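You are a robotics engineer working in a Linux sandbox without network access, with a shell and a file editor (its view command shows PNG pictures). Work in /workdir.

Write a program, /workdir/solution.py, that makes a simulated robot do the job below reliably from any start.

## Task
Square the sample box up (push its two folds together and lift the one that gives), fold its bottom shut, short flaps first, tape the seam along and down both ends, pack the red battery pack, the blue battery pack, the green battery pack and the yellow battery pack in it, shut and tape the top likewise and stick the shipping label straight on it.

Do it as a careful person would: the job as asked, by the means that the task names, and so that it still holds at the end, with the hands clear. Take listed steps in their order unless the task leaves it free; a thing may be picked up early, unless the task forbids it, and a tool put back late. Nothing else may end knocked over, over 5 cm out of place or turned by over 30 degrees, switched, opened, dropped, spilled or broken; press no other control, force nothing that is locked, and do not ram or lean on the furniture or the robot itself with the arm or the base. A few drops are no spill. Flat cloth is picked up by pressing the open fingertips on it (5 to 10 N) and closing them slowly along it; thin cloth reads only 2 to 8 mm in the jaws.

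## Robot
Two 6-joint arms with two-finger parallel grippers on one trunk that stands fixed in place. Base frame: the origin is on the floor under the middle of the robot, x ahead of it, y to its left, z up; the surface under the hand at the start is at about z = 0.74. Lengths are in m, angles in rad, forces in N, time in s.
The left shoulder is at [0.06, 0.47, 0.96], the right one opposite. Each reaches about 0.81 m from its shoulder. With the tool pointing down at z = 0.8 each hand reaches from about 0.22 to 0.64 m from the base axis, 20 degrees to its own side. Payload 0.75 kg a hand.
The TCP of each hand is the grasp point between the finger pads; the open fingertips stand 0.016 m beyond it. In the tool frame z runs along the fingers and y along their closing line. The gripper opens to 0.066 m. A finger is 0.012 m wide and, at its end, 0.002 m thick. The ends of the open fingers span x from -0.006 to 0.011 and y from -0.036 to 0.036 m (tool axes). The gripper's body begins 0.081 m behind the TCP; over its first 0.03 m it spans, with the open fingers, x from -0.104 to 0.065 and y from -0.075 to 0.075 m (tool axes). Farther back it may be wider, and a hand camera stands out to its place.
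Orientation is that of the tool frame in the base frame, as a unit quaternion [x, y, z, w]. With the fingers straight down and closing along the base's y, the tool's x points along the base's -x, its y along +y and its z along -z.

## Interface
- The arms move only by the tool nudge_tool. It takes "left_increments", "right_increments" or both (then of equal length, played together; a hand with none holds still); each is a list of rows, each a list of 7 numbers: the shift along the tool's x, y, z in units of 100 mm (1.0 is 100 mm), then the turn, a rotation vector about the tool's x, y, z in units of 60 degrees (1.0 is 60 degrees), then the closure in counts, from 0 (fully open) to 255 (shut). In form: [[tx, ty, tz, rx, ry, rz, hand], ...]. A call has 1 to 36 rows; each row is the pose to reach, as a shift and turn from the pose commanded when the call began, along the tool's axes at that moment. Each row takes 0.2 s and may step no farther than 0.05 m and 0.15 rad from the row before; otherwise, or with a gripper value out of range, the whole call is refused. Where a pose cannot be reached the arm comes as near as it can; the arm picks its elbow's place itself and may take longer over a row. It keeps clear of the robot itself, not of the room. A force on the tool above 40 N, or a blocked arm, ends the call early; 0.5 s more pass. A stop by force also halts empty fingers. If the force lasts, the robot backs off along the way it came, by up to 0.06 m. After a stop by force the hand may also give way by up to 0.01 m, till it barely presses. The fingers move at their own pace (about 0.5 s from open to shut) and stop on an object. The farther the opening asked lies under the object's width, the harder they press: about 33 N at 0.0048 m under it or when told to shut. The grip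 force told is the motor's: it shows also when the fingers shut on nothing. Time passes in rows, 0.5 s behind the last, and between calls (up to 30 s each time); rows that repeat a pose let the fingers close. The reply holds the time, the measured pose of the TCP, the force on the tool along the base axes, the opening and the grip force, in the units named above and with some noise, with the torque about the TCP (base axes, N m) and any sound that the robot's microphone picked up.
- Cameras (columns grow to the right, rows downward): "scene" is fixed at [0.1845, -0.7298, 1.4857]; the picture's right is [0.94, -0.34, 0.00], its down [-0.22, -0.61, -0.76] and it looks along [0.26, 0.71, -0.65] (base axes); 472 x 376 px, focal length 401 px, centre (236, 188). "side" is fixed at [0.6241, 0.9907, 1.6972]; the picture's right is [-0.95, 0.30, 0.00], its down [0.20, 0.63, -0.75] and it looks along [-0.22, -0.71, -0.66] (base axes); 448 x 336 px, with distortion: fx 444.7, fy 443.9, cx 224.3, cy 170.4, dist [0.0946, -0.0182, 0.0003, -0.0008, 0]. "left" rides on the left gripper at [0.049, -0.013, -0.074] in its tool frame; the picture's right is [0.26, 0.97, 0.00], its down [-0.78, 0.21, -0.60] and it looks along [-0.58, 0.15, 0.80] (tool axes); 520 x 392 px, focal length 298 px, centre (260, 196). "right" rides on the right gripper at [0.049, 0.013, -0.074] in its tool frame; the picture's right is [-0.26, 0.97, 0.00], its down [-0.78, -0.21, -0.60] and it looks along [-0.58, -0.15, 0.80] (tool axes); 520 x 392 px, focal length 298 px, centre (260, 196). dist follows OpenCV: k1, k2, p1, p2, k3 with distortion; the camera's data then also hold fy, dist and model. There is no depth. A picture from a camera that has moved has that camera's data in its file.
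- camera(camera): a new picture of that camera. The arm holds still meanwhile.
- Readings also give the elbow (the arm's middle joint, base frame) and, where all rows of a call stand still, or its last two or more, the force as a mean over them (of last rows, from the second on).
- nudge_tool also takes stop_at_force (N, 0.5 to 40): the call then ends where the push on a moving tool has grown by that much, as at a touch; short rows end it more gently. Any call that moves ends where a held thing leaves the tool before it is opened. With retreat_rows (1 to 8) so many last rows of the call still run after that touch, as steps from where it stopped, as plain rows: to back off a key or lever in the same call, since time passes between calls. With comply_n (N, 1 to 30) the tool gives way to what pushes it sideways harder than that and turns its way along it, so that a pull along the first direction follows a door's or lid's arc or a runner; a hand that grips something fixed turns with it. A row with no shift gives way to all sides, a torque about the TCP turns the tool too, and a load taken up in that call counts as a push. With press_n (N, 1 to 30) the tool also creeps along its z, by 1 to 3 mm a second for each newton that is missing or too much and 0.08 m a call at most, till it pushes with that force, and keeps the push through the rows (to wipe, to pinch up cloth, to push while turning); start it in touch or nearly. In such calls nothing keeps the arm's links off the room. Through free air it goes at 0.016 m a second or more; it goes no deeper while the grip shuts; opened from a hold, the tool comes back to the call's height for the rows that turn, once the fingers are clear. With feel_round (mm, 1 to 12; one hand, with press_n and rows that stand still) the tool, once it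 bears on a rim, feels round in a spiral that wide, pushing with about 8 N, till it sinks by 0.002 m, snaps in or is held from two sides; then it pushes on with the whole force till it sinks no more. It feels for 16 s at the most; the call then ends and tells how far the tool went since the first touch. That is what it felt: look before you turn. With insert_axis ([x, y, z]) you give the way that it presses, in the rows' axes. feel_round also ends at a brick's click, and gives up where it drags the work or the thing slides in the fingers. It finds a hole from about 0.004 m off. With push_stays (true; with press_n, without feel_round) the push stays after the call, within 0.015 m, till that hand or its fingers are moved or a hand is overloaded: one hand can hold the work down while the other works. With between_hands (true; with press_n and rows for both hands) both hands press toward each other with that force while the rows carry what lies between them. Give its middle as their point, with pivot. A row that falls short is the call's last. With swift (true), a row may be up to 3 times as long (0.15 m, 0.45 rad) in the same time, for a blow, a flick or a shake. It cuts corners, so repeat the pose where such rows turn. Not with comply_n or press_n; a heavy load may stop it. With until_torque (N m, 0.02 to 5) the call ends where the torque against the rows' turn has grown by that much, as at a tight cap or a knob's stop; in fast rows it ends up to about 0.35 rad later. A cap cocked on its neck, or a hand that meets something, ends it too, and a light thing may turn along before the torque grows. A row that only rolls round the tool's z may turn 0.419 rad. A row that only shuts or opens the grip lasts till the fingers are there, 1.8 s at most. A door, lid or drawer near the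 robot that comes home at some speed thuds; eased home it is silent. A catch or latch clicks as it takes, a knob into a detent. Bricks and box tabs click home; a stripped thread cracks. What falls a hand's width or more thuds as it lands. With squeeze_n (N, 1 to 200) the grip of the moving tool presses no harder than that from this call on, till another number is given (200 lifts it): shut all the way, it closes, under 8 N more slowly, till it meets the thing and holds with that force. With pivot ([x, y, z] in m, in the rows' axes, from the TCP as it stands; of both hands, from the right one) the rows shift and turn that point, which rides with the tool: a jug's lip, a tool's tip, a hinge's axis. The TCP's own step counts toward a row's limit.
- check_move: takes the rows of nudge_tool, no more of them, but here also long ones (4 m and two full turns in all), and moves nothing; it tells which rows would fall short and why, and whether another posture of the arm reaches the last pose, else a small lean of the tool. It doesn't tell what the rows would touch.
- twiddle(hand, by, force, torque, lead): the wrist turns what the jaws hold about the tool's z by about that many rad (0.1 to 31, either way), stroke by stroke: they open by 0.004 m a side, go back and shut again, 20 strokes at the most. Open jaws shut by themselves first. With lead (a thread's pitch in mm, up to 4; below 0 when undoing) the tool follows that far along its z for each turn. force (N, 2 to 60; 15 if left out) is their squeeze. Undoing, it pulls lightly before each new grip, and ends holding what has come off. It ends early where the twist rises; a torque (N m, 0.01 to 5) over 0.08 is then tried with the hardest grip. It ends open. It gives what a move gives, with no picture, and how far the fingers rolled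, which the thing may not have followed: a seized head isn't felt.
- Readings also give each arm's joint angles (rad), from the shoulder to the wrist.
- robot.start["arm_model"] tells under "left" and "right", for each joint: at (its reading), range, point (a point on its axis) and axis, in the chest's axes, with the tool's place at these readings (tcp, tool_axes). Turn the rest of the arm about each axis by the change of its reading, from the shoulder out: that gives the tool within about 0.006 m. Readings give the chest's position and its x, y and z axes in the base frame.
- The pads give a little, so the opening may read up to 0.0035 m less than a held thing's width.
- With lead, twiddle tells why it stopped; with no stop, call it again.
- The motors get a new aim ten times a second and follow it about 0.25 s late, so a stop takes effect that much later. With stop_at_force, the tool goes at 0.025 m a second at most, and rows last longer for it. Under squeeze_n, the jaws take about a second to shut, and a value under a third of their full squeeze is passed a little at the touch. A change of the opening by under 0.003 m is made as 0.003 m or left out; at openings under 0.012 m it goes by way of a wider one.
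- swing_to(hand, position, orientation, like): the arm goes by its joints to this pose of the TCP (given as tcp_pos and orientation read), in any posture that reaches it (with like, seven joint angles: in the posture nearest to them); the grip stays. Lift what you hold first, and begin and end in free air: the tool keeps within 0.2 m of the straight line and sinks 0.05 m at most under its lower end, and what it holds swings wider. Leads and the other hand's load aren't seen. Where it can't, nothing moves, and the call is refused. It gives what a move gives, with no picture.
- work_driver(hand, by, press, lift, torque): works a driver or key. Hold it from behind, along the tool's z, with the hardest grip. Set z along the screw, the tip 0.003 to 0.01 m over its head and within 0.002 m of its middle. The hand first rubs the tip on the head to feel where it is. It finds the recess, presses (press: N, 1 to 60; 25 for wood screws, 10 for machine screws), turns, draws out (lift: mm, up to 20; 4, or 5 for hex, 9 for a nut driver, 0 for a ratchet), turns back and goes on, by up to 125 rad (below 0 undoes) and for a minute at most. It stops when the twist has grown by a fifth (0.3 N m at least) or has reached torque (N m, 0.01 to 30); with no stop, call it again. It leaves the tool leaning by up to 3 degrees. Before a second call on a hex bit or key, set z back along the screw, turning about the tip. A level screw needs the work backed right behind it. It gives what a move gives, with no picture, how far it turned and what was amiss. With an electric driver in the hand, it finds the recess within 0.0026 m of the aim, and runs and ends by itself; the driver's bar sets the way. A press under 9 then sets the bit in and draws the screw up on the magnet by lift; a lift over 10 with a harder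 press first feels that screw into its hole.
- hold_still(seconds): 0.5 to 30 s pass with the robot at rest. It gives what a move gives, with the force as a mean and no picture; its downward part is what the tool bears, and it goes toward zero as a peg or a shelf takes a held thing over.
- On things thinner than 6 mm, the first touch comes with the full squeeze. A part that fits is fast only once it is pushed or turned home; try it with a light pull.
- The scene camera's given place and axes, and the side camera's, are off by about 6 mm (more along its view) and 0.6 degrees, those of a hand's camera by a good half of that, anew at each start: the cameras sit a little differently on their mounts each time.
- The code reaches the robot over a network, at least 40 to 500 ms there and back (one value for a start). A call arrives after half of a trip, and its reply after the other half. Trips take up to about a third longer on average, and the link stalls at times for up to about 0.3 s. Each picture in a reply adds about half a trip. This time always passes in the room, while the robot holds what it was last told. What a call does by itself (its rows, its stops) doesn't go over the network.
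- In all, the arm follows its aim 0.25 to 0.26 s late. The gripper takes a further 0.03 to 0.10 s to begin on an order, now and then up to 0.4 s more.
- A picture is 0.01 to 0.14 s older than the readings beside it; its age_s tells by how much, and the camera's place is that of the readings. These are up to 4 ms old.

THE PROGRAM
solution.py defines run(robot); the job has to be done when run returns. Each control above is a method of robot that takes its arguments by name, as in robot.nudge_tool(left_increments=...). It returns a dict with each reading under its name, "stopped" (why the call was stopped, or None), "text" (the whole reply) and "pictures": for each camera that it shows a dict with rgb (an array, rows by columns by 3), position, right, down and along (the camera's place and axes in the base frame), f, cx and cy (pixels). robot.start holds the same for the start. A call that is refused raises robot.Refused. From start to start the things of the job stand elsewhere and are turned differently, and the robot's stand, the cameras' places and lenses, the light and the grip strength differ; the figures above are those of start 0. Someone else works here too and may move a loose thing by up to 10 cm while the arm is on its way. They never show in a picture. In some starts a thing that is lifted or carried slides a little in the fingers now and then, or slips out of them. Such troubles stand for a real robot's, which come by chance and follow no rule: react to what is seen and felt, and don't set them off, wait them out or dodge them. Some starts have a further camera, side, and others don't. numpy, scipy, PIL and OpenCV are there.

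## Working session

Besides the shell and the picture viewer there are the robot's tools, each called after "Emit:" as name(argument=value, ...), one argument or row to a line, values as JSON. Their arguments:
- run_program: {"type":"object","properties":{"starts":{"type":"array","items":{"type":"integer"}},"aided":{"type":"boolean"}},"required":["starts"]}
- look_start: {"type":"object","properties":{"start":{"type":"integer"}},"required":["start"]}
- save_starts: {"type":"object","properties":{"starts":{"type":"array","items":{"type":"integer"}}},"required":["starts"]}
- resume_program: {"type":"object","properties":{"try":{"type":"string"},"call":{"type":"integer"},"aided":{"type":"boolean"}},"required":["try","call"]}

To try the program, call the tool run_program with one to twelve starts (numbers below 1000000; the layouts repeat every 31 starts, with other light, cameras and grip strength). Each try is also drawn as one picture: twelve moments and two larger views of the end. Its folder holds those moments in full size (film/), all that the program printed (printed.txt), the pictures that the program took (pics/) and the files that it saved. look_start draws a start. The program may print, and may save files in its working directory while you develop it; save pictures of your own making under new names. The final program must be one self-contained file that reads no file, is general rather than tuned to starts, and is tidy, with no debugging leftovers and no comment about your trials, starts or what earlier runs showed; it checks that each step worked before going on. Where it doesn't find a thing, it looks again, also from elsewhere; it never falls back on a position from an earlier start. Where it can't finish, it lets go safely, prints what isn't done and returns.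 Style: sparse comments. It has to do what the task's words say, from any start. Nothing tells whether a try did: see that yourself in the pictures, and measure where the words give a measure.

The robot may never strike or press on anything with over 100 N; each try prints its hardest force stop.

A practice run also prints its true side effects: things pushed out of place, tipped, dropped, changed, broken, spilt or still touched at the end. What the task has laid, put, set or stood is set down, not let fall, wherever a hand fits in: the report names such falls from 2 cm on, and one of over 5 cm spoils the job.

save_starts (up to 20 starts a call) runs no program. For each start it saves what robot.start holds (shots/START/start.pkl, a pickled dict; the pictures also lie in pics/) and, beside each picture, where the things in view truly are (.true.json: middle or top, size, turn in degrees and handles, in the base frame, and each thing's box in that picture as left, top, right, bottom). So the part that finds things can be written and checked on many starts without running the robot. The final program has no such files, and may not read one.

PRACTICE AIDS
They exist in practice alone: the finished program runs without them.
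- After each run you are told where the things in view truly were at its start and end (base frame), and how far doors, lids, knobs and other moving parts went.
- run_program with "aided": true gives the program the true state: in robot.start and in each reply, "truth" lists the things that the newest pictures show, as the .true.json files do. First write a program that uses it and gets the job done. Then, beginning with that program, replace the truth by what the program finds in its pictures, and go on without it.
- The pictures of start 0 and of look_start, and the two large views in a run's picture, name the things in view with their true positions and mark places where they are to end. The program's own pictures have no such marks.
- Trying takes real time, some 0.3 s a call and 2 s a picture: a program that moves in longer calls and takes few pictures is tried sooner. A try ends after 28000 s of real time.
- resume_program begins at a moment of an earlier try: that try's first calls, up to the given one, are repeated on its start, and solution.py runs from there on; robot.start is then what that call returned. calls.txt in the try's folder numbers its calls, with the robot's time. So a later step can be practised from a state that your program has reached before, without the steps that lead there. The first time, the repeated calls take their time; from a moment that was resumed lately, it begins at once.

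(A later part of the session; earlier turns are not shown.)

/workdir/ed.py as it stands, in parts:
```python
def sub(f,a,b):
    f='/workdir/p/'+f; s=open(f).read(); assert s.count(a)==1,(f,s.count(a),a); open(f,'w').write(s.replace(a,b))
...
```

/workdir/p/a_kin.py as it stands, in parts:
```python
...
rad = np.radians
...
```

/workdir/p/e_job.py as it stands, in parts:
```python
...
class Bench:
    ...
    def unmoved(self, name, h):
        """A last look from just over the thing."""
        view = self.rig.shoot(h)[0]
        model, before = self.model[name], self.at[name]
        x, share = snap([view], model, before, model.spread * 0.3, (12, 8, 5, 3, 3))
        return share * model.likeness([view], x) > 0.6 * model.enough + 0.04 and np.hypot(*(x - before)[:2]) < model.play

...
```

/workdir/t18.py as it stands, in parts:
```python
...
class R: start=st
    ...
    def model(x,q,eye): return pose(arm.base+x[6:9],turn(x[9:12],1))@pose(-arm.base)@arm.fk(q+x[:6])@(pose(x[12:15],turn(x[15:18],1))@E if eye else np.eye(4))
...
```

```bash
cd /workdir; cat p/c_see.py
```

```text
# ---------------------------------------------------------------- pictures

def sample(image, uv):
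    shape = uv.shape[:-1]
    uv = uv.reshape(-1, 2).astype(np.float32)
    grid = np.pad(uv, ((0, -len(uv) % 512 or 512), (0, 0))).reshape(-1, 512, 2)
    values = cv2.remap(image, grid, None, cv2.INTER_LINEAR, borderValue=0)
    return values.reshape(-1, *image.shape[2:])[:len(uv)].reshape(shape + image.shape[2:])


def strokes(lines, spacing=0.005):
    """Points along straight lines, and their directions."""
    points, ways = [], []
    for a, b in np.asarray(lines, float):
        n = max(2, int(np.linalg.norm(b - a) / spacing))
        points.append(a + np.outer((np.arange(n) + 0.5) / n, b - a))
        ways.append(np.tile(unit(b - a), (n, 1)))
    return np.vstack(points), np.vstack(ways)


class View:
    def __init__(self, picture, place):
        self.picture, self.rgb = picture, np.asarray(picture['rgb'], np.uint8)
        self.f, self.middle = picture['f'], np.array([picture['cx'], picture['cy']]) - 0.5
        self.place = place
        self.free = np.ones(self.rgb.shape[:2], np.float32)
        self.free[[0, -1]] = self.free[:, [0, -1]] = 0
        self.reliefs = {}
        tone = np.log(cv2.GaussianBlur(self.rgb.astype(np.float32), (0, 0), 0.7) + 12)
        self.tone = tone - 0.45 * tone.mean(2, keepdims=True)

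    def project(self, points):
        p = apply(inv(self.place), points)
        return p[..., :2] / np.maximum(p[..., 2:], 0.01) * self.f + self.middle

    def rays(self, uv):
        return unit(np.c_[(uv - self.middle) / self.f, np.ones(len(uv))]) @ self.place[:3, :3].T

    def ground(self, uv, height):
        rays = self.rays(uv)
        return self.place[:3, 3] + rays * ((height - self.place[2, 3]) / np.minimum(rays[:, 2], -1e-3))[:, None]

    def shows(self, points):
        return sample(self.free, self.project(points)) > 0.99

    def relief(self, blur):
        """Edge strength for six directions of the edge's normal."""
        if blur not in self.reliefs:
            dx, dy = (cv2.Sobel(self.tone, -1, *k) / 4 for k in ((1, 0), (0, 1)))
            self.reliefs[blur] = []
            for a in np.arange(6) * np.pi / 6:
                across, along = (np.linalg.norm(dx * np.cos(b) + dy * np.sin(b), axis=2) for b in (a, a + np.pi / 2))
                layer = (np.clip((across - along - 0.02) / 0.1, 0, 1) * self.free * 255).astype(np.uint8)
                self.reliefs[blur].append(cv2.GaussianBlur(cv2.dilate(layer, np.ones((blur, blur))), (0, 0), blur / 2))
        return self.reliefs[blur]

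    def support(self, model, x, offsets, blur):
        """How well the edges in the picture bear the model out, for each of several shifts."""
        points, ways = model.lines(x)
        k = np.flatnonzero(model.visible(x, points, self))
        normal = self.normals(points[k], ways[k])[1]
        bins = np.round(np.arctan2(normal[:, 1], normal[:, 0]) * 6 / np.pi).astype(int) % 6
        score = np.zeros(len(offsets))
        for b in set(bins):
            uv = self.project(points[k][bins == b] + offsets[:, None])
            score += (sample(self.relief(blur)[b], uv) / 255 - 0.25 * sample(self.free, uv)).sum(1)
        return score

    def normals(self, points, ways):
        uv = self.project(points)
        along = unit(self.project(points + 1e-3 * ways) - uv + 1e-9)
        return uv, along[..., ::-1] * [-1, 1]

    def edges(self, points, ways, reach):
        """For points on lines: the nearest strong edge across the line, the line's normal and the edge's weight."""
        uv, normal = self.normals(points, ways)
        s = np.arange(-reach - 1.5, reach + 1.6, 0.5)
        across = uv[:, None] + normal[:, None] * s[:, None]
        profile = sum(sample(self.tone, across + k * normal[:, None, ::-1] * [1, -1]) for k in (-1.5, 0, 1.5)) / 3
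        slope = np.linalg.norm(profile[:, 4:] - profile[:, :-4], axis=-1)
        slope[sample(self.free, across).min(1) < 0.99] = 0
        left, here, right, s = slope[:, :-2], slope[:, 1:-1], slope[:, 2:], s[3:-3]
        merit = np.sqrt(here) * np.exp(-0.5 * (s / reach) ** 2) * (here > left) * (here >= right)
        k = np.arange(len(uv)), merit.argmax(1)
        fine = 0.25 * (right[k] - left[k]) / np.maximum(2 * here[k] - left[k] - right[k], 1e-6)
        weight = np.clip((here[k] - 0.03) / 0.09, 0, 1) * (merit[k] > 0)
        return uv + normal * (s[k[1]] + np.clip(fine, -0.5, 0.5))[:, None], normal, weight


def snap(views, model, x, spread, reaches=(5, 3, 2, 2)):
    """Fits the parameters of a model to the edges in the views; also gives the share of its lines that were found."""
    guess = x = np.array(x, float)
    for reach in reaches:
        points, ways = model.lines(x)
        found = []
        for view in views:
            k = np.flatnonzero(model.visible(x, points, view) & view.shows(points))
            if len(k):
                found.append((view, k, *view.edges(points[k], ways[k], reach)))
        if sum(len(e[1]) for e in found) < 12:
            return x, 0.0

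        def misses(x):
            points = model.lines(x)[0]
            return np.concatenate([((v.project(points[k]) - uv) * n).sum(1) for v, k, uv, n, _ in found])

        weight = np.concatenate([e[4] for e in found])
        for _ in range(4):
            e = misses(x)
            J = np.column_stack([(misses(x + d) - e) / 0.01 for d in np.diag(spread) * 0.01])
            w = weight / (1 + (e / (0.3 * reach)) ** 2) / reach
            x = x - spread * np.linalg.solve(J.T * w @ J + np.eye(len(x)), J.T * w @ e + (x - guess) / spread)
    return x, float(np.mean(weight * (np.abs(misses(x)) < 1)))


def search(views, model, x, span, twist):
    """Fits a model whose place on the table is known only roughly."""
    x = np.array(x, float)
    step = 0.004 if span < 0.05 else 0.008
    offsets = np.array(list(product(*[np.arange(-span, span + 1e-6, step)] * 2, [0])))
    turns = np.arange(-twist, twist + 1e-6, step * 8)
    score = np.array([sum(v.support(model, x + np.eye(len(x))[2] * a, offsets, 3 if span < 0.05 else 6) for v in views)
                      for a in turns])
    fits = []
    for _ in range(3):
        i, j = np.unravel_index(score.argmax(), score.shape)
        fits.append(snap(views, model, x + np.r_[offsets[j, :2], turns[i], np.zeros(len(x) - 3)], model.spread,
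                         (7, 5, 3, 2, 2)))
        score[np.ix_(np.abs(turns - turns[i]) < 0.07, np.linalg.norm(offsets - offsets[j], axis=1) < 0.009)] = -1e9
    return max(fits, key=lambda fit: fit[1])


def ground_map(height, step, low=(0.15, -0.85), high=(0.8, 0.6)):
    x, y = np.meshgrid(np.arange(low[0], high[0], step), np.arange(low[1], high[1], step), indexing='ij')
    return np.stack([x, y, np.full_like(x, height)], -1)


def shade(rgb, name):
    r, g, b = np.moveaxis(np.log(cv2.GaussianBlur(rgb.astype(np.float32), (0, 0), 0.8) + 6), -1, 0)
    rg, gb = r - g, g - b
    brown = (rg > 0.12) & (rg < 0.5) & (gb > 0.12) & (gb < 0.66) & (r > 3.7)
    if name == 'card':
        return brown * np.clip((r - np.median(r[brown]) if brown.any() else 0) * 1.5 + 0.5, 0, 1)
    return {'red': (rg > 0.58) & (gb < np.maximum(0.3, 0.42 * rg)), 'blue': (rg < -0.22) & (gb < -0.24), 'brown': brown,
            'green': (rg < -0.22) & (gb > 0.15), 'yellow': (gb > 0.85) & (rg < 0.42) & (gb > 2.6 * rg),
            'white': (np.abs(rg - 0.03) < 0.12) & (np.abs(gb - 0.06) < 0.14) & (g > 4.95)}[name]


def shaded(views, name, points):
    """Whether the points have the shade, wherever the views show them."""
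    return np.concatenate([[]] + [sample(shade(v.rgb, name).astype(np.float32), v.project(points))[v.shows(points)] for v in views])


def top_view(views, name, height, step):
    """How much of a shade the views show at each place of a level plane, and whether any of them shows it."""
    grid = ground_map(height, step)
    total, count = np.zeros((2, *grid.shape[:2]), np.float32)
    for view in views:
        uv = view.project(grid)
        rays = grid - view.place[:3, 3]
        weight = sample(view.free, uv) * (unit(rays)[..., 2] ** 4 * (rays[..., 2] < 0))
        total += weight * sample(shade(view.rgb, name).astype(np.float32), uv)
        count += weight
    return grid, total / np.maximum(count, 1e-6), count > 0.02


def spots(views, model, x, span, step=0.003):
    """The two places near x where the model's shape shows best in its shade."""
    grid, field, seen = top_view(views, model.shade, TABLE + model.height, step)
    field = np.where(seen, field, 0.3 if model.shade == 'card' else 0).astype(np.float32)
    n = int(model.radius / step) + 6
    local = np.stack(np.meshgrid(*[np.arange(-n, n + 1) * step] * 2, indexing='ij'), -1)
    turns, scores, found = x[2] + np.arange(-model.twist, model.twist, 0.07), [], []
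    for a in turns:
        inside = model.shape(local @ turn(Z, a)[:2, :2]).astype(np.float32)
        ring = cv2.dilate(inside, np.ones((9, 9))) - inside
        scores.append(cv2.filter2D(field, -1, inside / inside.sum() - ring / ring.sum(), borderType=cv2.BORDER_CONSTANT))
    score = np.where(np.linalg.norm(grid[..., :2] - x[:2], axis=-1) < span, np.max(scores, 0), -1)
    for _ in range(2):
        k = np.unravel_index(score.argmax(), score.shape)
        found.append(np.r_[grid[k][:2], turns[np.argmax([layer[k] for layer in scores])], x[3:]])
        score[np.linalg.norm(grid - grid[k], axis=-1) < 0.04] = -1
    return found


# ---------------------------------------------------------------- things

def hidden(points, eye, blocks):
    behind = np.zeros(len(points), bool)
    for T, half in blocks:
        p = apply(inv(T), points)
        d = apply(inv(T), eye) - p + 1e-9
        t = (np.multiply.outer([[-1], [1]], np.maximum(np.asarray(half) - 2e-4, 0)) - p) / d
        behind |= t.min(0).max(1).clip(1e-4) < t.max(0).min(1).clip(None, 1)
    return behind


class Solid:
    """A thing made of blocks, outlined by their silhouettes. Parameters: x, y, yaw and an error of height."""
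    spread = np.array([0.01, 0.01, 0.1, 0.001])
    shade, enough, play, stray, rims = None, 0.5, 0.006, 0.14, {}

    @classmethod
    def rim(cls, half):
        key = tuple(half)
        if key not in cls.rims:
            rows = []
            for k, s, t in product(range(3), (1, -1), (1, -1)):
                way, a, b = np.roll(np.eye(3), -k, 0) * [[1], [s], [t]]
                if half[k] > 0.004:
                    points, ways = strokes([[(a + b - way) * half, (a + b + way) * half]], 0.007)
                    rows.append(np.stack([points, ways, ways * 0 + a, ways * 0 + b]))
            cls.rims[key] = np.concatenate(rows, 1)
        return cls.rims[key]

    @staticmethod
    def placed(T, edges):
        """Edges are given by points, their directions and the normals of the two faces that meet there."""
        return edges @ T[:3, :3].T + np.outer([1, 0, 0, 0], T[:3, 3])[:, None]

    def outline(self, x):
        return np.concatenate([self.placed(T, self.rim(half)) for T, half in self.blocks(x)], 1)

    def lines(self, x):
        return self.outline(x)[:2]

    def visible(self, x, points, view):
        eye = view.place[:3, 3]
        facing = (self.outline(x)[2:] * (eye - points)).sum(-1) > 0
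        return (facing[0] != facing[1]) & ~hidden(points, eye, self.blocks(x))

    def bulk(self, x):
        return self.blocks(x)

    def likeness(self, views, x):
        """Whether the top of the first block shows enough of the shade."""
        if self.shade in (None, 'card'):
            return 1.0
        T, half = self.blocks(x)[0]
        shown = shaded(views, self.shade, apply(T, (dots((0.9, 0.9), 0.25) + Z) * half))
        return min(1.0, shown.sum() / max(len(shown), 20) / 0.45)

    def refine(self, views, x):
        x, share = search(views, self, x, 0.012, 0.065)
        return x, share * self.likeness(views, x)

    def fit(self, views, x, span):
        """The parameters, and a score up to 1."""
        if span < 0.02:
            return self.refine(views, x)
        guesses = spots(views, self, x, span) if self.shade else [search(views, self, x, 0.12, min(4 * span, 1))[0]]
        return max((self.refine(views, guess) for guess in guesses), key=lambda fit: fit[1])


class Slab(Solid):
    """A level block of one shade whose top is at the given height."""
    twist = np.pi / 2

    def __init__(self, shade, size, height):
        self.shade, self.half, self.height = shade, np.array(size) / 2, height
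        self.radius = np.linalg.norm(self.half)

    def shape(self, p):
        return (np.abs(p) < self.half[:2]).all(-1)

    def place(self, x):
        return flat(*x[:3], TABLE + self.height - self.half[2] + x[3])

    def blocks(self, x):
        return [(self.place(x), self.half)]


class Pack(Slab):
    THICK = 0.02

    def __init__(self, colour, height=THICK):
        super().__init__(colour, (0.108, 0.051, self.THICK), height)


class PackOnEdge(Slab):
    def __init__(self, colour):
        super().__init__(colour, (0.108, Pack.THICK, 0.051), 0.051)


class Label(Slab):
    """The label on its feeder, with its near end overhanging."""
    twist, play = rad(50), 0.014

    def __init__(self, height=0.075):
        super().__init__('white', (0.114, 0.076, 0.0005), height)

    def likeness(self, views, x):
        """A larger sheet is white beyond its edges, too."""
        around = dots(self.half + 0.008, 0.008)
        white = shaded(views, 'white', apply(self.place(x), around[(np.abs(around) > self.half + 0.007).any(1)]))
        return super().likeness(views, x) * np.interp(white.sum() / (len(white) + 1), [0.25, 0.45], [1, 0])

    def bulk(self, x):
        return self.blocks(x) + [(flat(*x[:3]) @ pose([0.026, 0, 0.0375]), (0.059, 0.06, 0.0375))]


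class LeaningLabel(Label):
    """The label tipped over the near edge of its feeder. Further parameter: its slope."""
    spread = np.array([0.01, 0.01, 0.1, 0.01, 0.15])
    bulk = Solid.bulk

    def __init__(self, on_feeder):
        super().__init__()
        self.edge = flat(*on_feeder[:3], TABLE + self.height) @ pose(-0.033 * X)

    def place(self, x):
        return super().place(x) @ pose([0, 0, 0], turn(Y, -x[4]))

    def fit(self, views, x, span):
        guesses = [(self.edge @ pose([0, 0, 0], turn(Y, -slope)) @ pose(-d * X), slope)
                   for slope, d in product(rad([30, 42, 54, 66, 78]), (0.005, 0.015, 0.025))]
        fits = [self.refine(views, np.r_[plan(T), T[2, 3] - self.edge[2, 3], slope]) for T, slope in guesses]
        return max(((x, score * (x[4] > 0.35)) for x, score in fits), key=lambda fit: fit[1])


class Carton(Solid):
    """The box on its side, on its end or upright. Further parameters: the skew, and the angles of the flaps at one
    end, inward from straight: the long ones at +y and -y, the short ones at +x and -x."""
    LONG, WIDE, BOARD, FLAP = 0.11, 0.075, 0.0036, 0.075
    RIM, LOW_RIM = 0.0455, 0.0418
    spread = np.array([0.01, 0.01, 0.1, 0.001, 0.03, 0.1, 0.1, 0.1, 0.1])
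    enough = 0.3

    def __init__(self, stance, other_end=0):
        self.stance, self.other_end = stance, rad(other_end)

    def place(self, x):
        height, R = {'side': (self.BOARD + self.WIDE * np.cos(x[4]), turn(X, np.pi / 2)),
                     'end': (self.BOARD + self.LONG, turn(Y, -np.pi / 2)),
                     'upright': (self.RIM + (self.BOARD / 2 if self.other_end else self.FLAP), None)}[self.stance]
        return flat(*x[:3], TABLE + x[3] + height) @ pose([0, 0, 0], R)

    def blocks(self, x):
        B, out, t = self.place(x), [], self.BOARD / 2
        side = np.array([np.sin(x[4]), np.cos(x[4]), 0])
        across = np.cross(side, Z)
        walls = [(k * side * self.WIDE, k * Y, self.LONG, self.RIM) for k in (1, -1)]
        walls += [(k * X * self.LONG, k * across, self.WIDE, self.LOW_RIM) for k in (1, -1)]
        for (middle, normal, half, rim), angle in zip(walls, np.minimum(x[5:], rad(93))):
            W = B @ pose(middle + normal * t, frame(Z, normal))
            out.append((W, (half, t, rim)))
            for end, a in ((1, angle), (-1, self.other_end)):
                hinge = W @ pose(end * rim * Z, turn(X, end * a))
                out.append((hinge @ pose(end * Z * self.FLAP / 2), (half - 0.002, t, self.FLAP / 2)))
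        return out

    def bulk(self, x):
        return self.blocks(x) + [(self.place(x), (self.LONG, self.WIDE * np.cos(x[4]), 0.02))]

    def refine(self, views, x):
        x = super().refine(views, x)[0]
        for k in range(4, 9):
            trials = x + np.outer(np.arange(-12, 13) * (0.025 if k == 4 else 0.07), np.eye(9)[k])
            x = max(trials, key=lambda t: sum(v.support(self, t, np.zeros((1, 3)), 3)[0] for v in views)
                    - 5 * abs(t[k] - x[k]))
        return snap(views, self, x, self.spread)


class StiffCarton(Carton):
    """The box with its skew and its flaps taken as known."""
    spread = np.r_[Solid.spread, [0.002] * 5]
    refine = Solid.refine


class FlatCarton(StiffCarton):
    shade, height, radius, twist = 'card', 0.011, 0.23, rad(60)
    REST = 0, rad(88), 0, 0, 0, 0

    def __init__(self):
        super().__init__('side')

    def shape(self, p):
        return (np.abs(p) < [0.185, 0.12]).all(-1)

    def bulk(self, x):
        return [(flat(*x[:3], TABLE + 0.006), (0.187, 0.121, 0.006))]


class Gun(Solid):
    """The tape gun on its side: the head at +x, the roll on top."""
    ROLL, ROLLER = np.array([0.037, 0.0095, 0.029]), np.array([0.1425, -0.0505, 0.029])
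    HANDLE = pose([-0.0893, -0.017, 0.029]), (0.0642, 0.0095, 0.0175)
    CIRCLES = (0.054, 0.053), (0.054, 0.005), (0.037, 0.055)
    BALLS = np.array([[*ROLL, 0.058], [0.12, -0.03, 0.029, 0.04], [-0.09, -0.017, 0.029, 0.022],
                      [-0.135, -0.017, 0.029, 0.022]])
    shade, height, radius, twist, stray = 'red', 0.05, 0.17, np.pi, 0.3

    def shape(self, p):
        handle = (np.abs(p - self.HANDLE[0][:2, 3]) < self.HANDLE[1][:2]).all(-1)
        return handle | (np.linalg.norm(p - self.ROLL[:2], axis=-1) < 0.037)

    def place(self, x):
        return flat(*x[:3], TABLE + x[3])

    def blocks(self, x):
        return [(self.place(x) @ self.HANDLE[0], self.HANDLE[1])]

    def bulk(self, x):
        return self.blocks(x) + [(self.place(x) @ pose([0.07, 0, 0.029]), (0.09, 0.066, 0.029))]

    def outline(self, x):
        a = np.arange(60) * np.pi / 30
        out = np.c_[np.cos(a), np.sin(a), 0 * a]
        rings = [np.stack([np.r_[self.ROLL[:2], z] + r * out, np.cross(Z, out), out * (r > 0.05) - Z * (r < 0.05),
                           0 * out + Z * np.sign(z - 0.029)]) for r, z in self.CIRCLES]
        return np.concatenate([super().outline(x), self.placed(self.place(x), np.concatenate(rings, 1))], 1)

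    def visible(self, x, points, view):
        core = [(self.place(x) @ pose(self.ROLL, turn(Z, a)), (0.0375, 0.0375, 0.024)) for a in (0, 0.52, 1.05)]
        return super().visible(x, points, view) & ~hidden(points, view.place[:3, 3], core)

    def likeness(self, views, x):
        shown = max(view.shows(self.lines(x)[0]).mean() for view in views)
        return max(0.5, super().likeness(views, x)) * min(1.0, shown / 0.6)


class TiltedGun(Gun):
    """The gun in any other pose than flat on its plate. Further parameters: its roll and its pitch."""
    POSES = rad([[11, 0], [-11, 0], [0, 11], [0, -11], [90, -7], [-90, -21], [180, 0]])
    PLATE = np.array([[-39, 26, 1], [68, 23, 1], [146, -48, 1], [140, -58, 1], [-39, -31, 1], [-39, 26, 1]]) / 1000
    FEET = np.array([[x + r * np.cos(a), y + r * np.sin(a), 0.029 + k * z] for a in np.arange(24) * np.pi / 12 for k in (1, -1)
                     for x, y, z, r in ((0.037, 0.0095, 0.026, 0.054), (0.1425, -0.0505, 0.026, 0.012),
                                        (-0.144, -0.017, 0.0175, 0.0095))])
    spread = np.array([0.01, 0.01, 0.1, 0.004, 0.1, 0.1])
    height = 0.04

    def shape(self, p):
        return (np.abs(p - self.HANDLE[0][0, 3] * X[:2]) < [0.0642, 0.014]).all(-1)

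    def place(self, x):
        T = pose([0, 0, 0], turn(Y, x[5]) @ turn(X, x[4])) @ pose(-0.029 * Z)
        return super().place(x) @ up(T, -apply(T, self.FEET)[:, 2].min())

    def __init__(self):
        edges = [(strokes(list(zip(self.PLATE, self.PLATE[1:])), 0.007), Z, -Z)]
        for a in np.arange(12) * np.pi / 6:
            out, *faces = turn(Z, a + rad([0, -15, 15])) @ X
            edges.append((strokes([self.ROLLER + 0.0125 * out + np.outer([-0.024, 0.024], Z)], 0.003), *faces))
        self.head = np.concatenate([np.stack([p, way, 0 * p + a, 0 * p + b]) for (p, way), a, b in edges], 1)

    def outline(self, x):
        return np.concatenate([super().outline(x), self.placed(self.place(x), self.head)], 1)

    def visible(self, x, points, view):
        plate = self.place(x) @ pose([0.015, -0.004, 0.001]), (0.052, 0.026, 0.001)
        return super().visible(x, points, view) & ~hidden(points, view.place[:3, 3], [plate])

    def likeness(self, views, x):
        """The red hub tells the sides apart."""
        T = self.place(x)
        hub = apply(T, self.ROLL + 0.026 * Z + dots((0.02, 0.02), 0.01))
        red = shaded([v for v in views if unit(v.place[:3, 3] - hub[0]) @ T[:3, 2] > 0.2], 'red', hub)
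        tilted = np.interp(np.hypot(*x[4:]), rad([3, 5, 45]), [0, 0.85, 1])
        return super().likeness(views, x) * tilted * min(1.0, (red.sum() + 2) / (len(red) + 2) / 0.7)

    def fit(self, views, x, span):
        return max((self.refine(views, guess) for guess in self.guesses(views, x, span)), key=lambda fit: fit[1])

    def guesses(self, views, x, span):
        """The red handle alone tells neither at which end the head is nor how the gun lies."""
        if span < 0.02:
            return [np.r_[x[:4], tilt] for tilt in self.POSES]
        handles = [flat(*spot[:3]) @ pose(self.HANDLE[0][0, 3] * X, turn(Z, a))
                   for spot, a in product(spots(views, self, x, span), (0, np.pi))]
        found = [search(views, self, np.r_[plan(H @ pose([0.087, 0.017 * np.cos(tilt[0]), 0])), 0, tilt], 0.024, 0.2)
                 for H, tilt in product(handles, self.POSES)]
        return [x for x, _ in sorted(found, key=lambda fit: -fit[1] * self.likeness(views, fit[0]))[:3]]


class HeldGun(Gun):
    """The gun as it may have shifted and turned in the fingers."""
    PINCH = np.array([-0.03, -0.017, 0.0065])
    GRIPPED = inv(tip(PINCH, lean(X, 44), -Y))
    spread = np.array([0.004, 0.0005, 0.003, 0.01, 0.06, 0.01])

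    def __init__(self, expected):
        self.expected = expected

    def place(self, x):
        return self.expected @ shift(about(self.PINCH + [-0.011, 0, 0.012], turn(x[3:], 1)), x[:3])

    def measure(self, view):
        x, share = snap([view], self, np.zeros(6), self.spread, (25, 15, 8, 5, 3))
        slides = product((-0.01, 0, 0.01, 0.02, 0.03), (-0.025, -0.017, -0.008, 0), (0.05, 0.25)) if share < 0.5 else []
        fits = [snap([view], self, [a, 0, b, 0, angle, 0], self.spread, (15, 8, 5, 3, 3)) for a, b, angle in slides]
        return max([(x, share + 0.18)] + fits, key=lambda fit: fit[1])[0]
```

```bash
cd /workdir; grep -h "near label" runs/0[45]*/out.txt | cut -c1-90 | sort -k6 | head -30; echo; grep -h "\] label k=" runs/0[45]*/out.txt | awk '{print $6}' | sort | tr '\n' ' '; cat dry.py | head -80; cat t66.py
```

```text
  [881] near label False share 0.44 moved -6.5 1.5 -1.3 -0.6
  [884] near label False share 0.48 moved -10.3 -0.7 0.2 -0.3
  [948] near label False share 0.48 moved -10.4 -0.6 0.2 -0.3
  [960] near label False share 0.49 moved -10.1 -0.6 0.3 -0.3
  [904] near label False share 0.50 moved -10.0 -0.8 0.2 -0.3
  [872] near label False share 0.50 moved -9.2 -0.5 0.2 -0.3
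  [916] near label False share 0.50 moved -9.8 -0.5 0.3 -0.3
  [972] near label False share 0.51 moved -11.4 -0.3 0.3 -0.3
  [926] near label False share 0.55 moved -9.4 4.6 0.0 -0.4
  [835] near label False share 0.58 moved -6.8 0.3 -0.0 -0.4
  [869] near label False share 0.60 moved -6.6 0.6 0.1 -0.4
  [863] near label False share 0.66 moved -8.3 -0.6 0.3 -0.4
  [949] near label False share 0.67 moved -6.9 -0.2 0.0 -0.3
  [857] near label False share 0.67 moved -7.1 -0.4 -0.0 -0.4
  [962] near label False share 0.68 moved 1.9 6.6 -0.4 -0.2
  [1066] near label False share 0.69 moved -7.9 7.7 -0.4 -0.4
  [916] near label False share 0.70 moved -4.6 2.4 -0.2 -0.0
  [903] near label False share 0.70 moved -6.7 -0.4 -0.0 -0.4
  [961] near label False share 0.70 moved -7.6 0.4 -0.1 -0.4
  [1078] near label False share 0.70 moved 1.9 6.9 -0.4 -0.2
  [823] near label False share 0.71 moved -6.1 0.5 -0.1 -0.3
  [927] near label False share 0.72 moved -7.9 0.6 -0.1 -0.4
  [986] near label False share 0.75 moved 2.3 5.9 -0.4 -0.2
  [1020] near label False share 0.75 moved 2.4 6.3 -0.4 -0.2
  [1008] near label False share 0.76 moved 1.9 6.4 -0.4 -0.2
  [1054] near label False share 0.77 moved 1.8 6.0 -0.4 -0.2
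  [1032] near label False share 0.77 moved 2.3 6.3 -0.3 -0.2
  [915] near label False share 0.82 moved -7.3 4.0 -0.3 -0.4
  [778] near label True share 0.83 moved -2.2 0.4 0.1 -0.2
  [928] near label False share 0.83 moved -6.8 5.9 -0.3 -0.3

0.70 0.97 0.97 0.97 0.97 0.97 0.98 0.98 0.98 0.98 0.98 0.99 0.99 0.99 0.99 0.99 1.00 1.00 1.00 1.00 1.00 1.00 1.00 1.00 1.00 1.00 1.00 1.00 1.00 1.00 1.00 1.00 1.00 1.00 1.00 1.00 1.00 1.00 1.00 1.00 1.00 1.00 1.00 1.00 1.00 1.00 1.00 1.00 1.00 1.00 1.00 1.00 1.00 1.00 1.00 1.00 1.00 1.00 1.00 1.00 1.00 1.00 exec(open('off.py').read()); exec(open('lay.py').read().split("if __name__")[0])
import traceback,faulthandler
class Bot:
    Refused=KeyError
    def __init__(s): s.start=pickle.load(open('shots/0/start.pkl','rb'))
def play(self,tracks,grips=None,pushes=None,**o):
    f=sys._getframe(1); where=[]
    while f and f.f_code.co_name not in ('<module>','attempt','dry'): where.append('%s:%d'%(f.f_code.co_name,f.f_lineno)); f=f.f_back
    for h,tr in tracks.items():
        tr=np.array(tr); j=np.abs(np.diff(np.vstack([self.goal[h],tr]),axis=0)).max()
        self.goal[h]=self.q[h]=self.sent[h]=tr[-1]; self.grip[h]=(grips or {}).get(h,self.grip[h])
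        self.width[h]=max(0.066*(1-self.grip[h]/255),0.0504 if any(w.startswith("carry") for w in where) else 0.022 if h=="right" and any(w.startswith("lay_strip") for w in where) else 0)
        if pushes: self.push[h]=pushes[h][-1]
        if j>0.45: NOTE.append((where[::-1][:2],h,'jump %.2f'%j))
        if self.arm[h].margin(tr)<0.03: NOTE.append((where[::-1][:2],h,'margin %.2f'%self.arm[h].margin(tr)))
    for h,tr in tracks.items():
        c,r=self.arm[h].balls(np.array(tr),self.width[h],False)
        for name,bl in self.blocks.items():
            d=min([(outside(b,c)-r).min() for b in bl],default=1)
            if d<-0.002 and name!='box' and not(name=='gun' and 'gun' in ' '.join(where)): NOTE.append(([" ".join(where[::-1][1:3])],h,"%s %.3f"%(name,d)))
        c,r=self.arm[h].balls(np.array(tr),self.width[h]); o,s=self.arm[OTHER[h]].balls(np.array(tracks.get(OTHER[h],[self.goal[OTHER[h]]])),self.width[OTHER[h]])
        d=(np.linalg.norm(c[:,:,None]-o[:,None],axis=-1)-r[:,None]-s).min()
        if d<0.003: NOTE.append((where[::-1][:2],h,'other arm %.3f'%d))
    self.rows+=len(tr)+3
Rig.wait=lambda *a:None; Rig.play=play; Rig.shoot=lambda s,h:(None,s.goal[h]); Rig.rows=0
def find(self,name,*g,hands=HANDS):
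    m,x=(g or [(self.model[name],self.at[name])])[0]; self.note(name,m,x); self.watch(m,np.array(x,float),hands,0); return 0
def taped(s,h,e,way):
    c=s.rim()[0]+e*HALF_LENGTH; s.rig.look(h,c,way,0.24); C=s.rig.aim(h)@s.rig.arm[h].eye; d=C[:3,3]-c
    if unit(d)@e<0.4 or os.environ.get('V'): print('   taped',h,'facing %.2f far %.2f'%(unit(d)@e,np.linalg.norm(d)),s.rig.goal[h].round(2))
    return True
_route=Rig.route
def route(s,h,q):
    w=_route(s,h,q)
    if len(s.arm[h].cargo) and (len(w) in (2,3) or os.environ.get("V")): print('   route',sys._getframe(2).f_code.co_name,[s.arm[h].tool(v)[:3,3].round(2) for v in [s.goal[h]]+w],'own %.3f'%min(s.arm[h].own_room(np.linspace(a,b,20)).min() for a,b in zip([s.goal[h]]+w,w)))
    return w
Rig.route=route
Bench.find=find; Bench.unmoved=lambda *a:True; Job.taped=taped; Job.in_box=lambda s,n:np.linalg.norm((s.at(n)-s.at("box"))[:2])<0.03 and (s.packed.append(n) or s.rig.blocks.update({n:[]}) or True); Job.measure_gun=lambda *a:True
def survey(self):
    T=layout(S); g=lambda n:[t for t in T if t['name']==n]
    fs=sorted(glob.glob('runs/*_start*/survey.pkl')); fs=[f for f in fs if int(f.split('start')[1].split('/')[0])%31==S and os.path.exists(f.replace('survey','ck01'))]
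    if fs:
        b=U(open(fs[-1].replace('survey','ck01'),'rb')).load()[0].bench; self.bare=b.bare
        for n in b.at: self.note(n,b.model[n],b.at[n])
    else:
        t=(g('sample box') or [dict(centre=[0.42,-0.25],yaw=-90)])[0]; a=rad(t['yaw']); c=np.array(t['centre'][:2])+0.075*np.array([np.cos(a),np.sin(a)])
        self.note('box',FlatCarton(),np.r_[c,a,FlatCarton.REST]); self.note('gun',Gun(),[0.44,min(-0.45,c[1]-0.29),rad(S%7*6-18),0])
        t=g('shipping label')[0]; self.note('label',Label(),[*t['centre'][:2],rad(t['yaw']+90),0]); ly=t['centre'][1]
        for n,t in zip(np.random.default_rng(S).permutation(PACKS),g('battery pack')): self.note(str(n),Pack(str(n)),[*t['centre'][:2],rad(t['yaw']),0])
        cb=(g('clipboard') or [dict(centre=[0.5,ly+0.27])])[0]['centre']; G=ground_map(TABLE,0.005)
        bare=(G[...,0]>cb[0]-0.28)&(G[...,1]<cb[1]+0.1)&(outside((flat(cb[0],cb[1],0),(0.115,0.08,1)),G)>0)&(G[...,0]<0.66)
        self.bare=cv2.distanceTransform(bare.astype(np.uint8),cv2.DIST_L2,5)*0.005
    self.rig.floor=0.79
    for h in HANDS: self.rig.park(h)
class U(pickle.Unpickler):
    def persistent_load(self,name): return globals()[name]
Bench.survey=survey
_tb=Job.tip_box
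def tb(s,m,st,*a):
    _tb(s,m,st,*a); d=s.at("box")[1]-st[1]
    if abs(d)>0.01: print("   tip",m.stance,int(m.other_end>0),"dy %.2f"%d)
Job.tip_box=tb
for S in map(int,sys.argv[1:]):
    faulthandler.dump_traceback_later(150,exit=True); job=Job(Bot()); t0=time.time(); print('#### layout',S)
    for k,(text,action,*args) in enumerate(job.steps()):
        NOTE=[]; t1=time.time()
        try: action(*args); err=None
        except Exception as e: err=traceback.format_exc(limit=-3) if not isinstance(e,Trouble) else str(e)+' '+str([(f.name,f.lineno) for f in traceback.extract_tb(e.__traceback__)[1:4]])
        N={}
        for w,h,s in NOTE: N.setdefault((w[0],h,s.split()[0]),s)
        if N or err or time.time()-t1>25: print(k,text,'%.0fs'%(time.time()-t1),[(a[0],a[1][0],b) for a,b in N.items()],err or '')
        if k==3: print('  packs',[(n[0],*job.at(n)[:2].round(2).tolist(),round(np.degrees(job.at(n)[2])),int(job.bench.model[n].height/0.02)) for n in PACKS])
        if err: break
    print('  %.0f s cpu, %.0f s robot, box'%(time.time()-t0,job.rig.rows*0.2),job.at('box').round(3))
if os.environ.get('X'): exec(os.environ['X'])
exec(open('rec.py').read())
ims=[]
run='061_start134'; job=rebuild(run); home=job.bench.at['label']; print(home)
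for n in (1247,1273,1276,1279,1301,1313):
    v=cview(job,run,n); t=time.time()
    out=[]
    for m,x,span in ((Label(),home,0.01),(Label(),home,0.14),(Label(),home,0.6),(LeaningLabel(home),np.r_[home,1],0.01)):
        x,s=m.fit([v],x,span); out.append('%s %s %.2f'%(m.place(x)[:3,3].round(3),np.degrees(x[2::2]).round(),s))
    print(n,' | '.join(out),'%.1f'%(time.time()-t)); P,_=m.lines(x); ims.append(draw(v,P[m.visible(x,P,v)],1))
grid(ims,3)
run='061_start128'; job=rebuild(run); home=job.bench.at['label']
for n in (977,986,1008,1011,1014):
    v=cview(job,run,n); out=[]
    for m,x,span in ((Label(),home,0.01),(Label(),home,0.14),(Label(0.0946),np.array([0.385,0,0,0]),0.01),(LeaningLabel(home),np.r_[home,1],0.01)):
        x,s=m.fit([v],x,span); out.append('%s %s %.2f'%(m.place(x)[:3,3].round(3),np.degrees(x[2::2]).round(),s))
    print(n,' | '.join(out))
```

```bash
cd /workdir; cat > e.py <<'E'
from ed import *
sub('c_see.py',"shade, enough, play, stray, rims = None, 0.5, 0.006, 0.14, {}","shade, enough, glimpse, play, stray, rims = None, 0.5, 0.34, 0.006, 0.14, {}")
sub('c_see.py',"    enough = 0.3\n","    enough, glimpse = 0.3, 0.22\n")
sub('c_see.py',"    twist, play = rad(50), 0.014\n","    twist, enough, play = rad(50), 0.68, 0.014\n")
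sub('e_job.py',"> 0.6 * model.enough + 0.04 and","> model.glimpse and")
E
python3 e.py; python3 dry.py 6 10 2>&1 | cut -c1-200 | tail -12; cp -r p src/p_062; cat lglib.py | head -30; cat off.py | head -40; ls runs/061_start128 runs/061_start130; sed -n 925,945p runs/061_start128/calls.txt | cut -c1-200
```

```text
#### layout 6
  packs [('r', 0.58, -0.26, -90, 1), ('b', 0.31, 0.26, 0, 2), ('g', 0.59, -0.37, 30, 1), ('y', 0.31, 0.26, 0, 1)]
  22 s cpu, 1037 s robot, box [ 0.365 -0.015  0.035]
#### layout 10
  packs [('r', 0.3, 0.23, 0, 4), ('b', 0.3, 0.23, 0, 3), ('g', 0.3, 0.23, 0, 2), ('y', 0.3, 0.23, 0, 1)]
   tip upright 1 dy -0.06
  24 s cpu, 1112 s robot, box [0.365 0.015 0.035]
exec(open('off.py').read())
class U(pickle.Unpickler):
    def persistent_load(self,name): return globals()[name]
def ld(run,f='log.pkl'): return U(open('/workdir/runs/%s/%s'%(run,f),'rb')).load()
def job_at(run,k): return ld(run,'ck%02d.pkl'%k)[0]
def unpack(p):
    png,f,mid,place,free=p; rgb=cv2.imdecode(png,1); v=View(dict(rgb=rgb,f=f,cx=mid[0]+.5,cy=mid[1]+.5),place); v.free=np.unpackbits(free)[:rgb.shape[0]*rgb.shape[1]].reshape(rgb.shape[:2]).astype(np.float32); return v
def show(run,a,b,hands=HANDS,pt=TIP):
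    L,F=ld(run); rig=(job_at(run,int(sorted(glob.glob('runs/%s/ck*'%run))[-1][-6:-4])) if glob.glob('runs/%s/ck*'%run) else job_at(os.environ['CK'],9)).rig
    for e in L:
        if a<=e['n']<=b and e['call']!='camera':
            rig.take(e['reply']); s='%d %s'%(e['n'],','.join(w for w in e['where'][:2]))
            for h in hands:
                if h+'_increments' in e['args']:
                    A=rig.arm[h].tool(e['goal'][h]); N=rig.now(h); p=apply(N,pt)
                    s+=' | %s at %s miss %s rot %s push %s F %s w %.1f'%(h[0],(p*1000).round().astype(int),((p-apply(A,pt))*1000).round().astype(int),np.degrees(rotvec(N[:3,:3]@A[:3,:3].T)).round().astype(int),e['push'][h].round().astype(int),rig.force(h).round().astype(int),rig.width[h]*1000)
            if '|' in s: print(s.replace('  ',' ').replace('  ',' ').replace('[ ','['),e['reply']['stopped'] or '',' '.join('%s %.0f'%(t['name'][11:],t['now']) for t in e['reply'].get('truth') or [] if t['name'] in WATCH))
WATCH=['sample box right wall']
def overlay(f,xs,scale=1.5,model=None):
    ims=[]
    for p in f['views'][-1][:4]:
        v=unpack(p); im=None; m=model or f['guesses'][f['k'] if isinstance(f['k'],int) else 0][0]
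        for x,c in zip(xs,((0,255,0),(255,0,255),(0,255,255))):
            P,_=m.lines(x); im=draw(v,P[m.visible(x,P,v)],scale,c,im)
        ims.append(im)
    return ims
def getf(run,n): return [f for f in ld(run)[1] if f['n']==n][-1]
def tru(f): return np.where(np.isnan(f['true']),f['x'],f['true'])
import pickle,sys,glob,time,os
for f in sorted(glob.glob('/workdir/p/[a-h]_*.py')): exec(compile(open(f).read(),f,'exec'))
np.set_printoptions(suppress=True,linewidth=200,precision=4)
def load(run): return pickle.load(open('/workdir/runs/%s/log.pkl'%run,'rb'))
def campose(p):
    u,_,vt=np.linalg.svd(np.column_stack([p['right'],p['down'],p['along']])); return pose(p['position'],u@vt)
def tcp(r,h): return pose(r[h+'_tcp_pos'],Rot.from_quat(r[h+'_orientation']).as_matrix())
def draw(view,pts,scale=1,col=(0,255,0),im=None):
    im=cv2.resize(view.rgb[...,::-1],None,fx=scale,fy=scale,interpolation=cv2.INTER_CUBIC) if im is None else im
    for u in (view.project(pts)+0.5)*scale-0.5:
        if np.abs(u).max()<5000: cv2.circle(im,tuple((u*16).astype(int)),10,col,-1,cv2.LINE_AA,4)
    return im
def grid(ims,cols,name='v/a.png'):
    h=max(i.shape[0] for i in ims); w=max(i.shape[1] for i in ims); ims=[np.pad(i,((0,h-i.shape[0]),(0,w-i.shape[1]),(0,0))) for i in ims]
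    ims+=[ims[0]*0]*(-len(ims)%cols); cv2.imwrite('/workdir/'+name,np.vstack([np.hstack(ims[i:i+cols]) for i in range(0,len(ims),cols)]))
def survey(run):
    st,L=load(run); arms={h:Arm(h) for h in HANDS}
    for h in HANDS: arms[h].eye=inv(tcp(st,h))@campose(st['pictures'][h])
    shots=[(e['args']['camera'],e['q'][e['args']['camera']],View(e['reply']['pictures'][e['args']['camera']],None)) for e in L if e['call']=='camera' and e['args']['camera'] in HANDS][:22]
    Q=[arms[h].nearest(arms[h].ik(campose(e['reply']['pictures'][h])@inv(arms[h].eye)),e['q'][h]) for e in L if e['call']=='camera' for h in [e['args']['camera']] if h in HANDS][:22]
    if os.environ.get('V'): print([np.abs(np.degrees(a-s[1])).max().round(2) for a,s in zip(Q,shots)],[e['reply']['pictures'][e['args']['camera']]['age_s'] for e in L if e['call']=='camera'][:8],L[4]['reply']['pictures'] if 0 else '')
    shots=[(h,q,v) for (h,_,v),q in zip(shots,Q)]
    T={}
    for e in L:
        if e['call']=='camera':
            for t in e['reply'].get('truth') or []: T[(t['name'],*np.round(t.get('centre',t.get('top')),2)[:2])]=t
    return arms,shots,list(T.values())
class StandingGun(Gun): pass
class LeaningGun(Gun): pass
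runs/061_start128:
calls.txt
film
film.png
pics
printed.txt
rec.pkl
solution.py

runs/061_start130:
calls.txt
film
film.png
pics
printed.txt
rec.pkl
solution.py
925 1995.8 s nudge_tool
926 1996.6 s nudge_tool
927 1997.6 s nudge_tool
928 1999.0 s nudge_tool
929 2007.0 s nudge_tool
930 2008.2 s nudge_tool
931 2009.0 s nudge_tool
932 2009.9 s nudge_tool
933 2010.7 s nudge_tool
934 2015.6 s nudge_tool
935 2016.5 s nudge_tool
936 2018.5 s nudge_tool
937 2020.6 s nudge_tool
938 2025.3 s nudge_tool
939 2026.2 s swing_to
940 2027.4 s nudge_tool
941 2030.4 s nudge_tool
942 2031.6 s nudge_tool
943 2031.7 s camera
944 2035.8 s nudge_tool
945 2037.1 s nudge_tool
```

```bash
cd /workdir; for s in 128 129 130 134; do echo $s; cat runs/061_start$s/printed.txt | cut -c1-150 | head -12; done; grep -n camera runs/061_start130/calls.txt | awk '$1+0>300 && $1+0<380' | head -20; sed -n 335,365p runs/061_start130/calls.txt | tr '\n' ';'; echo; sed -n 785,815p runs/061_start129/calls.txt | tr '\n' ';'; echo; sed -n 1185,1200p runs/061_start134/calls.txt | tr '\n' ';'
```

```text
128
trouble: the flat box does not come to its place
trouble: stopped in row 1 (left hand): the held thing left the tool; the commanded pose is now the measured one
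trouble: the right hand cannot get to its work
trouble: the right hand cannot get to its work
trouble: the right hand cannot get to its work
not done: stick the label on
129
trouble: stopped in row 3 (left hand): the held thing left the tool; the commanded pose is now the measured one
trouble: stopped in row 13 (right hand): the held thing left the tool; the commanded pose is now the measured one
trouble: stopped in row 16 (right hand): the held thing left the tool; the commanded pose is now the measured one
trouble: the gun is not to be seen
trouble: the gun is not to be seen
trouble: the gun is not to be seen
trouble: the gun is not to be seen
not done: put the tape gun back
130
trouble: stopped in row 3 (right hand): the force on the tool passed its limit at 40 N (the readings are from after the stop); the commanded pose is n
trouble: the tape gun is not where it was seen
trouble: the tape gun is not where it was seen
trouble: the tape gun is not where it was seen
not done: tape the bottom; put the tape gun back; turn the box over; place the box for packing; spread the top flaps; pack the red battery pack; pack 
134
trouble: stopped in row 17 (right hand): the held thing left the tool; the commanded pose is now the measured one
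trouble: the tape does not hold the seam and both ends
trouble: stopped in row 2 (right hand): the force on the tool passed its limit at 44 N (the readings are from after the stop); the commanded pose is n
trouble: stopped in row 9 (right hand): the held thing left the tool; the commanded pose is now the measured one
trouble: stopped in row 1 (left hand): the force on the tool passed its limit at 40 N (the readings are from after the stop); the commanded pose is no
trouble: the label is not where it was seen
trouble: the label is not where it was seen
not done: stick the label on
306:306 649.5 s camera
309:309 654.3 s camera
313:313 674.4 s camera
322:322 691.7 s camera
325:325 697.3 s camera
329:329 713.0 s camera
340:340 730.0 s camera
351:351 758.9 s camera
354:354 764.4 s camera
335 726.3 s nudge_tool;336 727.1 s nudge_tool;337 727.9 s nudge_tool;338 728.7 s nudge_tool;339 729.9 s nudge_tool;340 730.0 s camera;341 731.4 s nudge_tool;342 733.8 s nudge_tool;343 734.6 s nudge_tool;344 735.4 s nudge_tool;345 736.3 s nudge_tool;346 737.5 s nudge_tool;347 742.5 s nudge_tool;348 750.5 s nudge_tool;349 757.5 s nudge_tool;350 758.7 s nudge_tool;351 758.9 s camera;352 763.1 s nudge_tool;353 764.3 s nudge_tool;354 764.4 s camera;355 765.6 s nudge_tool;356 766.5 s nudge_tool;357 768.7 s nudge_tool;358 770.4 s nudge_tool;359 773.0 s nudge_tool;360 773.8 s nudge_tool;361 774.6 s nudge_tool;362 777.0 s nudge_tool;363 777.8 s nudge_tool;364 778.6 s nudge_tool;365 780.4 s nudge_tool;
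785 1706.8 s nudge_tool;786 1709.6 s nudge_tool;787 1712.0 s nudge_tool;788 1715.3 s nudge_tool;789 1716.1 s nudge_tool;790 1716.9 s nudge_tool;791 1718.5 s nudge_tool;792 1720.1 s nudge_tool;793 1721.7 s nudge_tool;794 1725.7 s nudge_tool;795 1728.7 s nudge_tool;796 1736.9 s nudge_tool;797 1740.7 s nudge_tool;798 1742.7 s nudge_tool;799 1744.7 s nudge_tool;800 1749.1 s nudge_tool;801 1750.1 s nudge_tool;802 1751.9 s nudge_tool;803 1755.9 s nudge_tool;804 1756.7 s swing_to;805 1759.8 s nudge_tool;806 1761.0 s nudge_tool;807 1761.1 s camera;808 1765.2 s nudge_tool;809 1766.4 s nudge_tool;810 1766.5 s camera;811 1774.0 s nudge_tool;812 1775.2 s nudge_tool;813 1775.2 s camera;814 1777.8 s nudge_tool;815 1779.0 s nudge_tool;
1185 2996.8 s nudge_tool;1186 2998.0 s nudge_tool;1187 2999.1 s nudge_tool;1188 3000.4 s nudge_tool;1189 3002.1 s nudge_tool;1190 3005.3 s nudge_tool;1191 3007.7 s nudge_tool;1192 3010.0 s nudge_tool;1193 3011.5 s nudge_tool;1194 3016.9 s nudge_tool;1195 3018.1 s swing_to;1196 3021.3 s nudge_tool;1197 3022.8 s nudge_tool;1198 3023.3 s camera;1199 3027.9 s nudge_tool;1200 3029.4 s nudge_tool;
```

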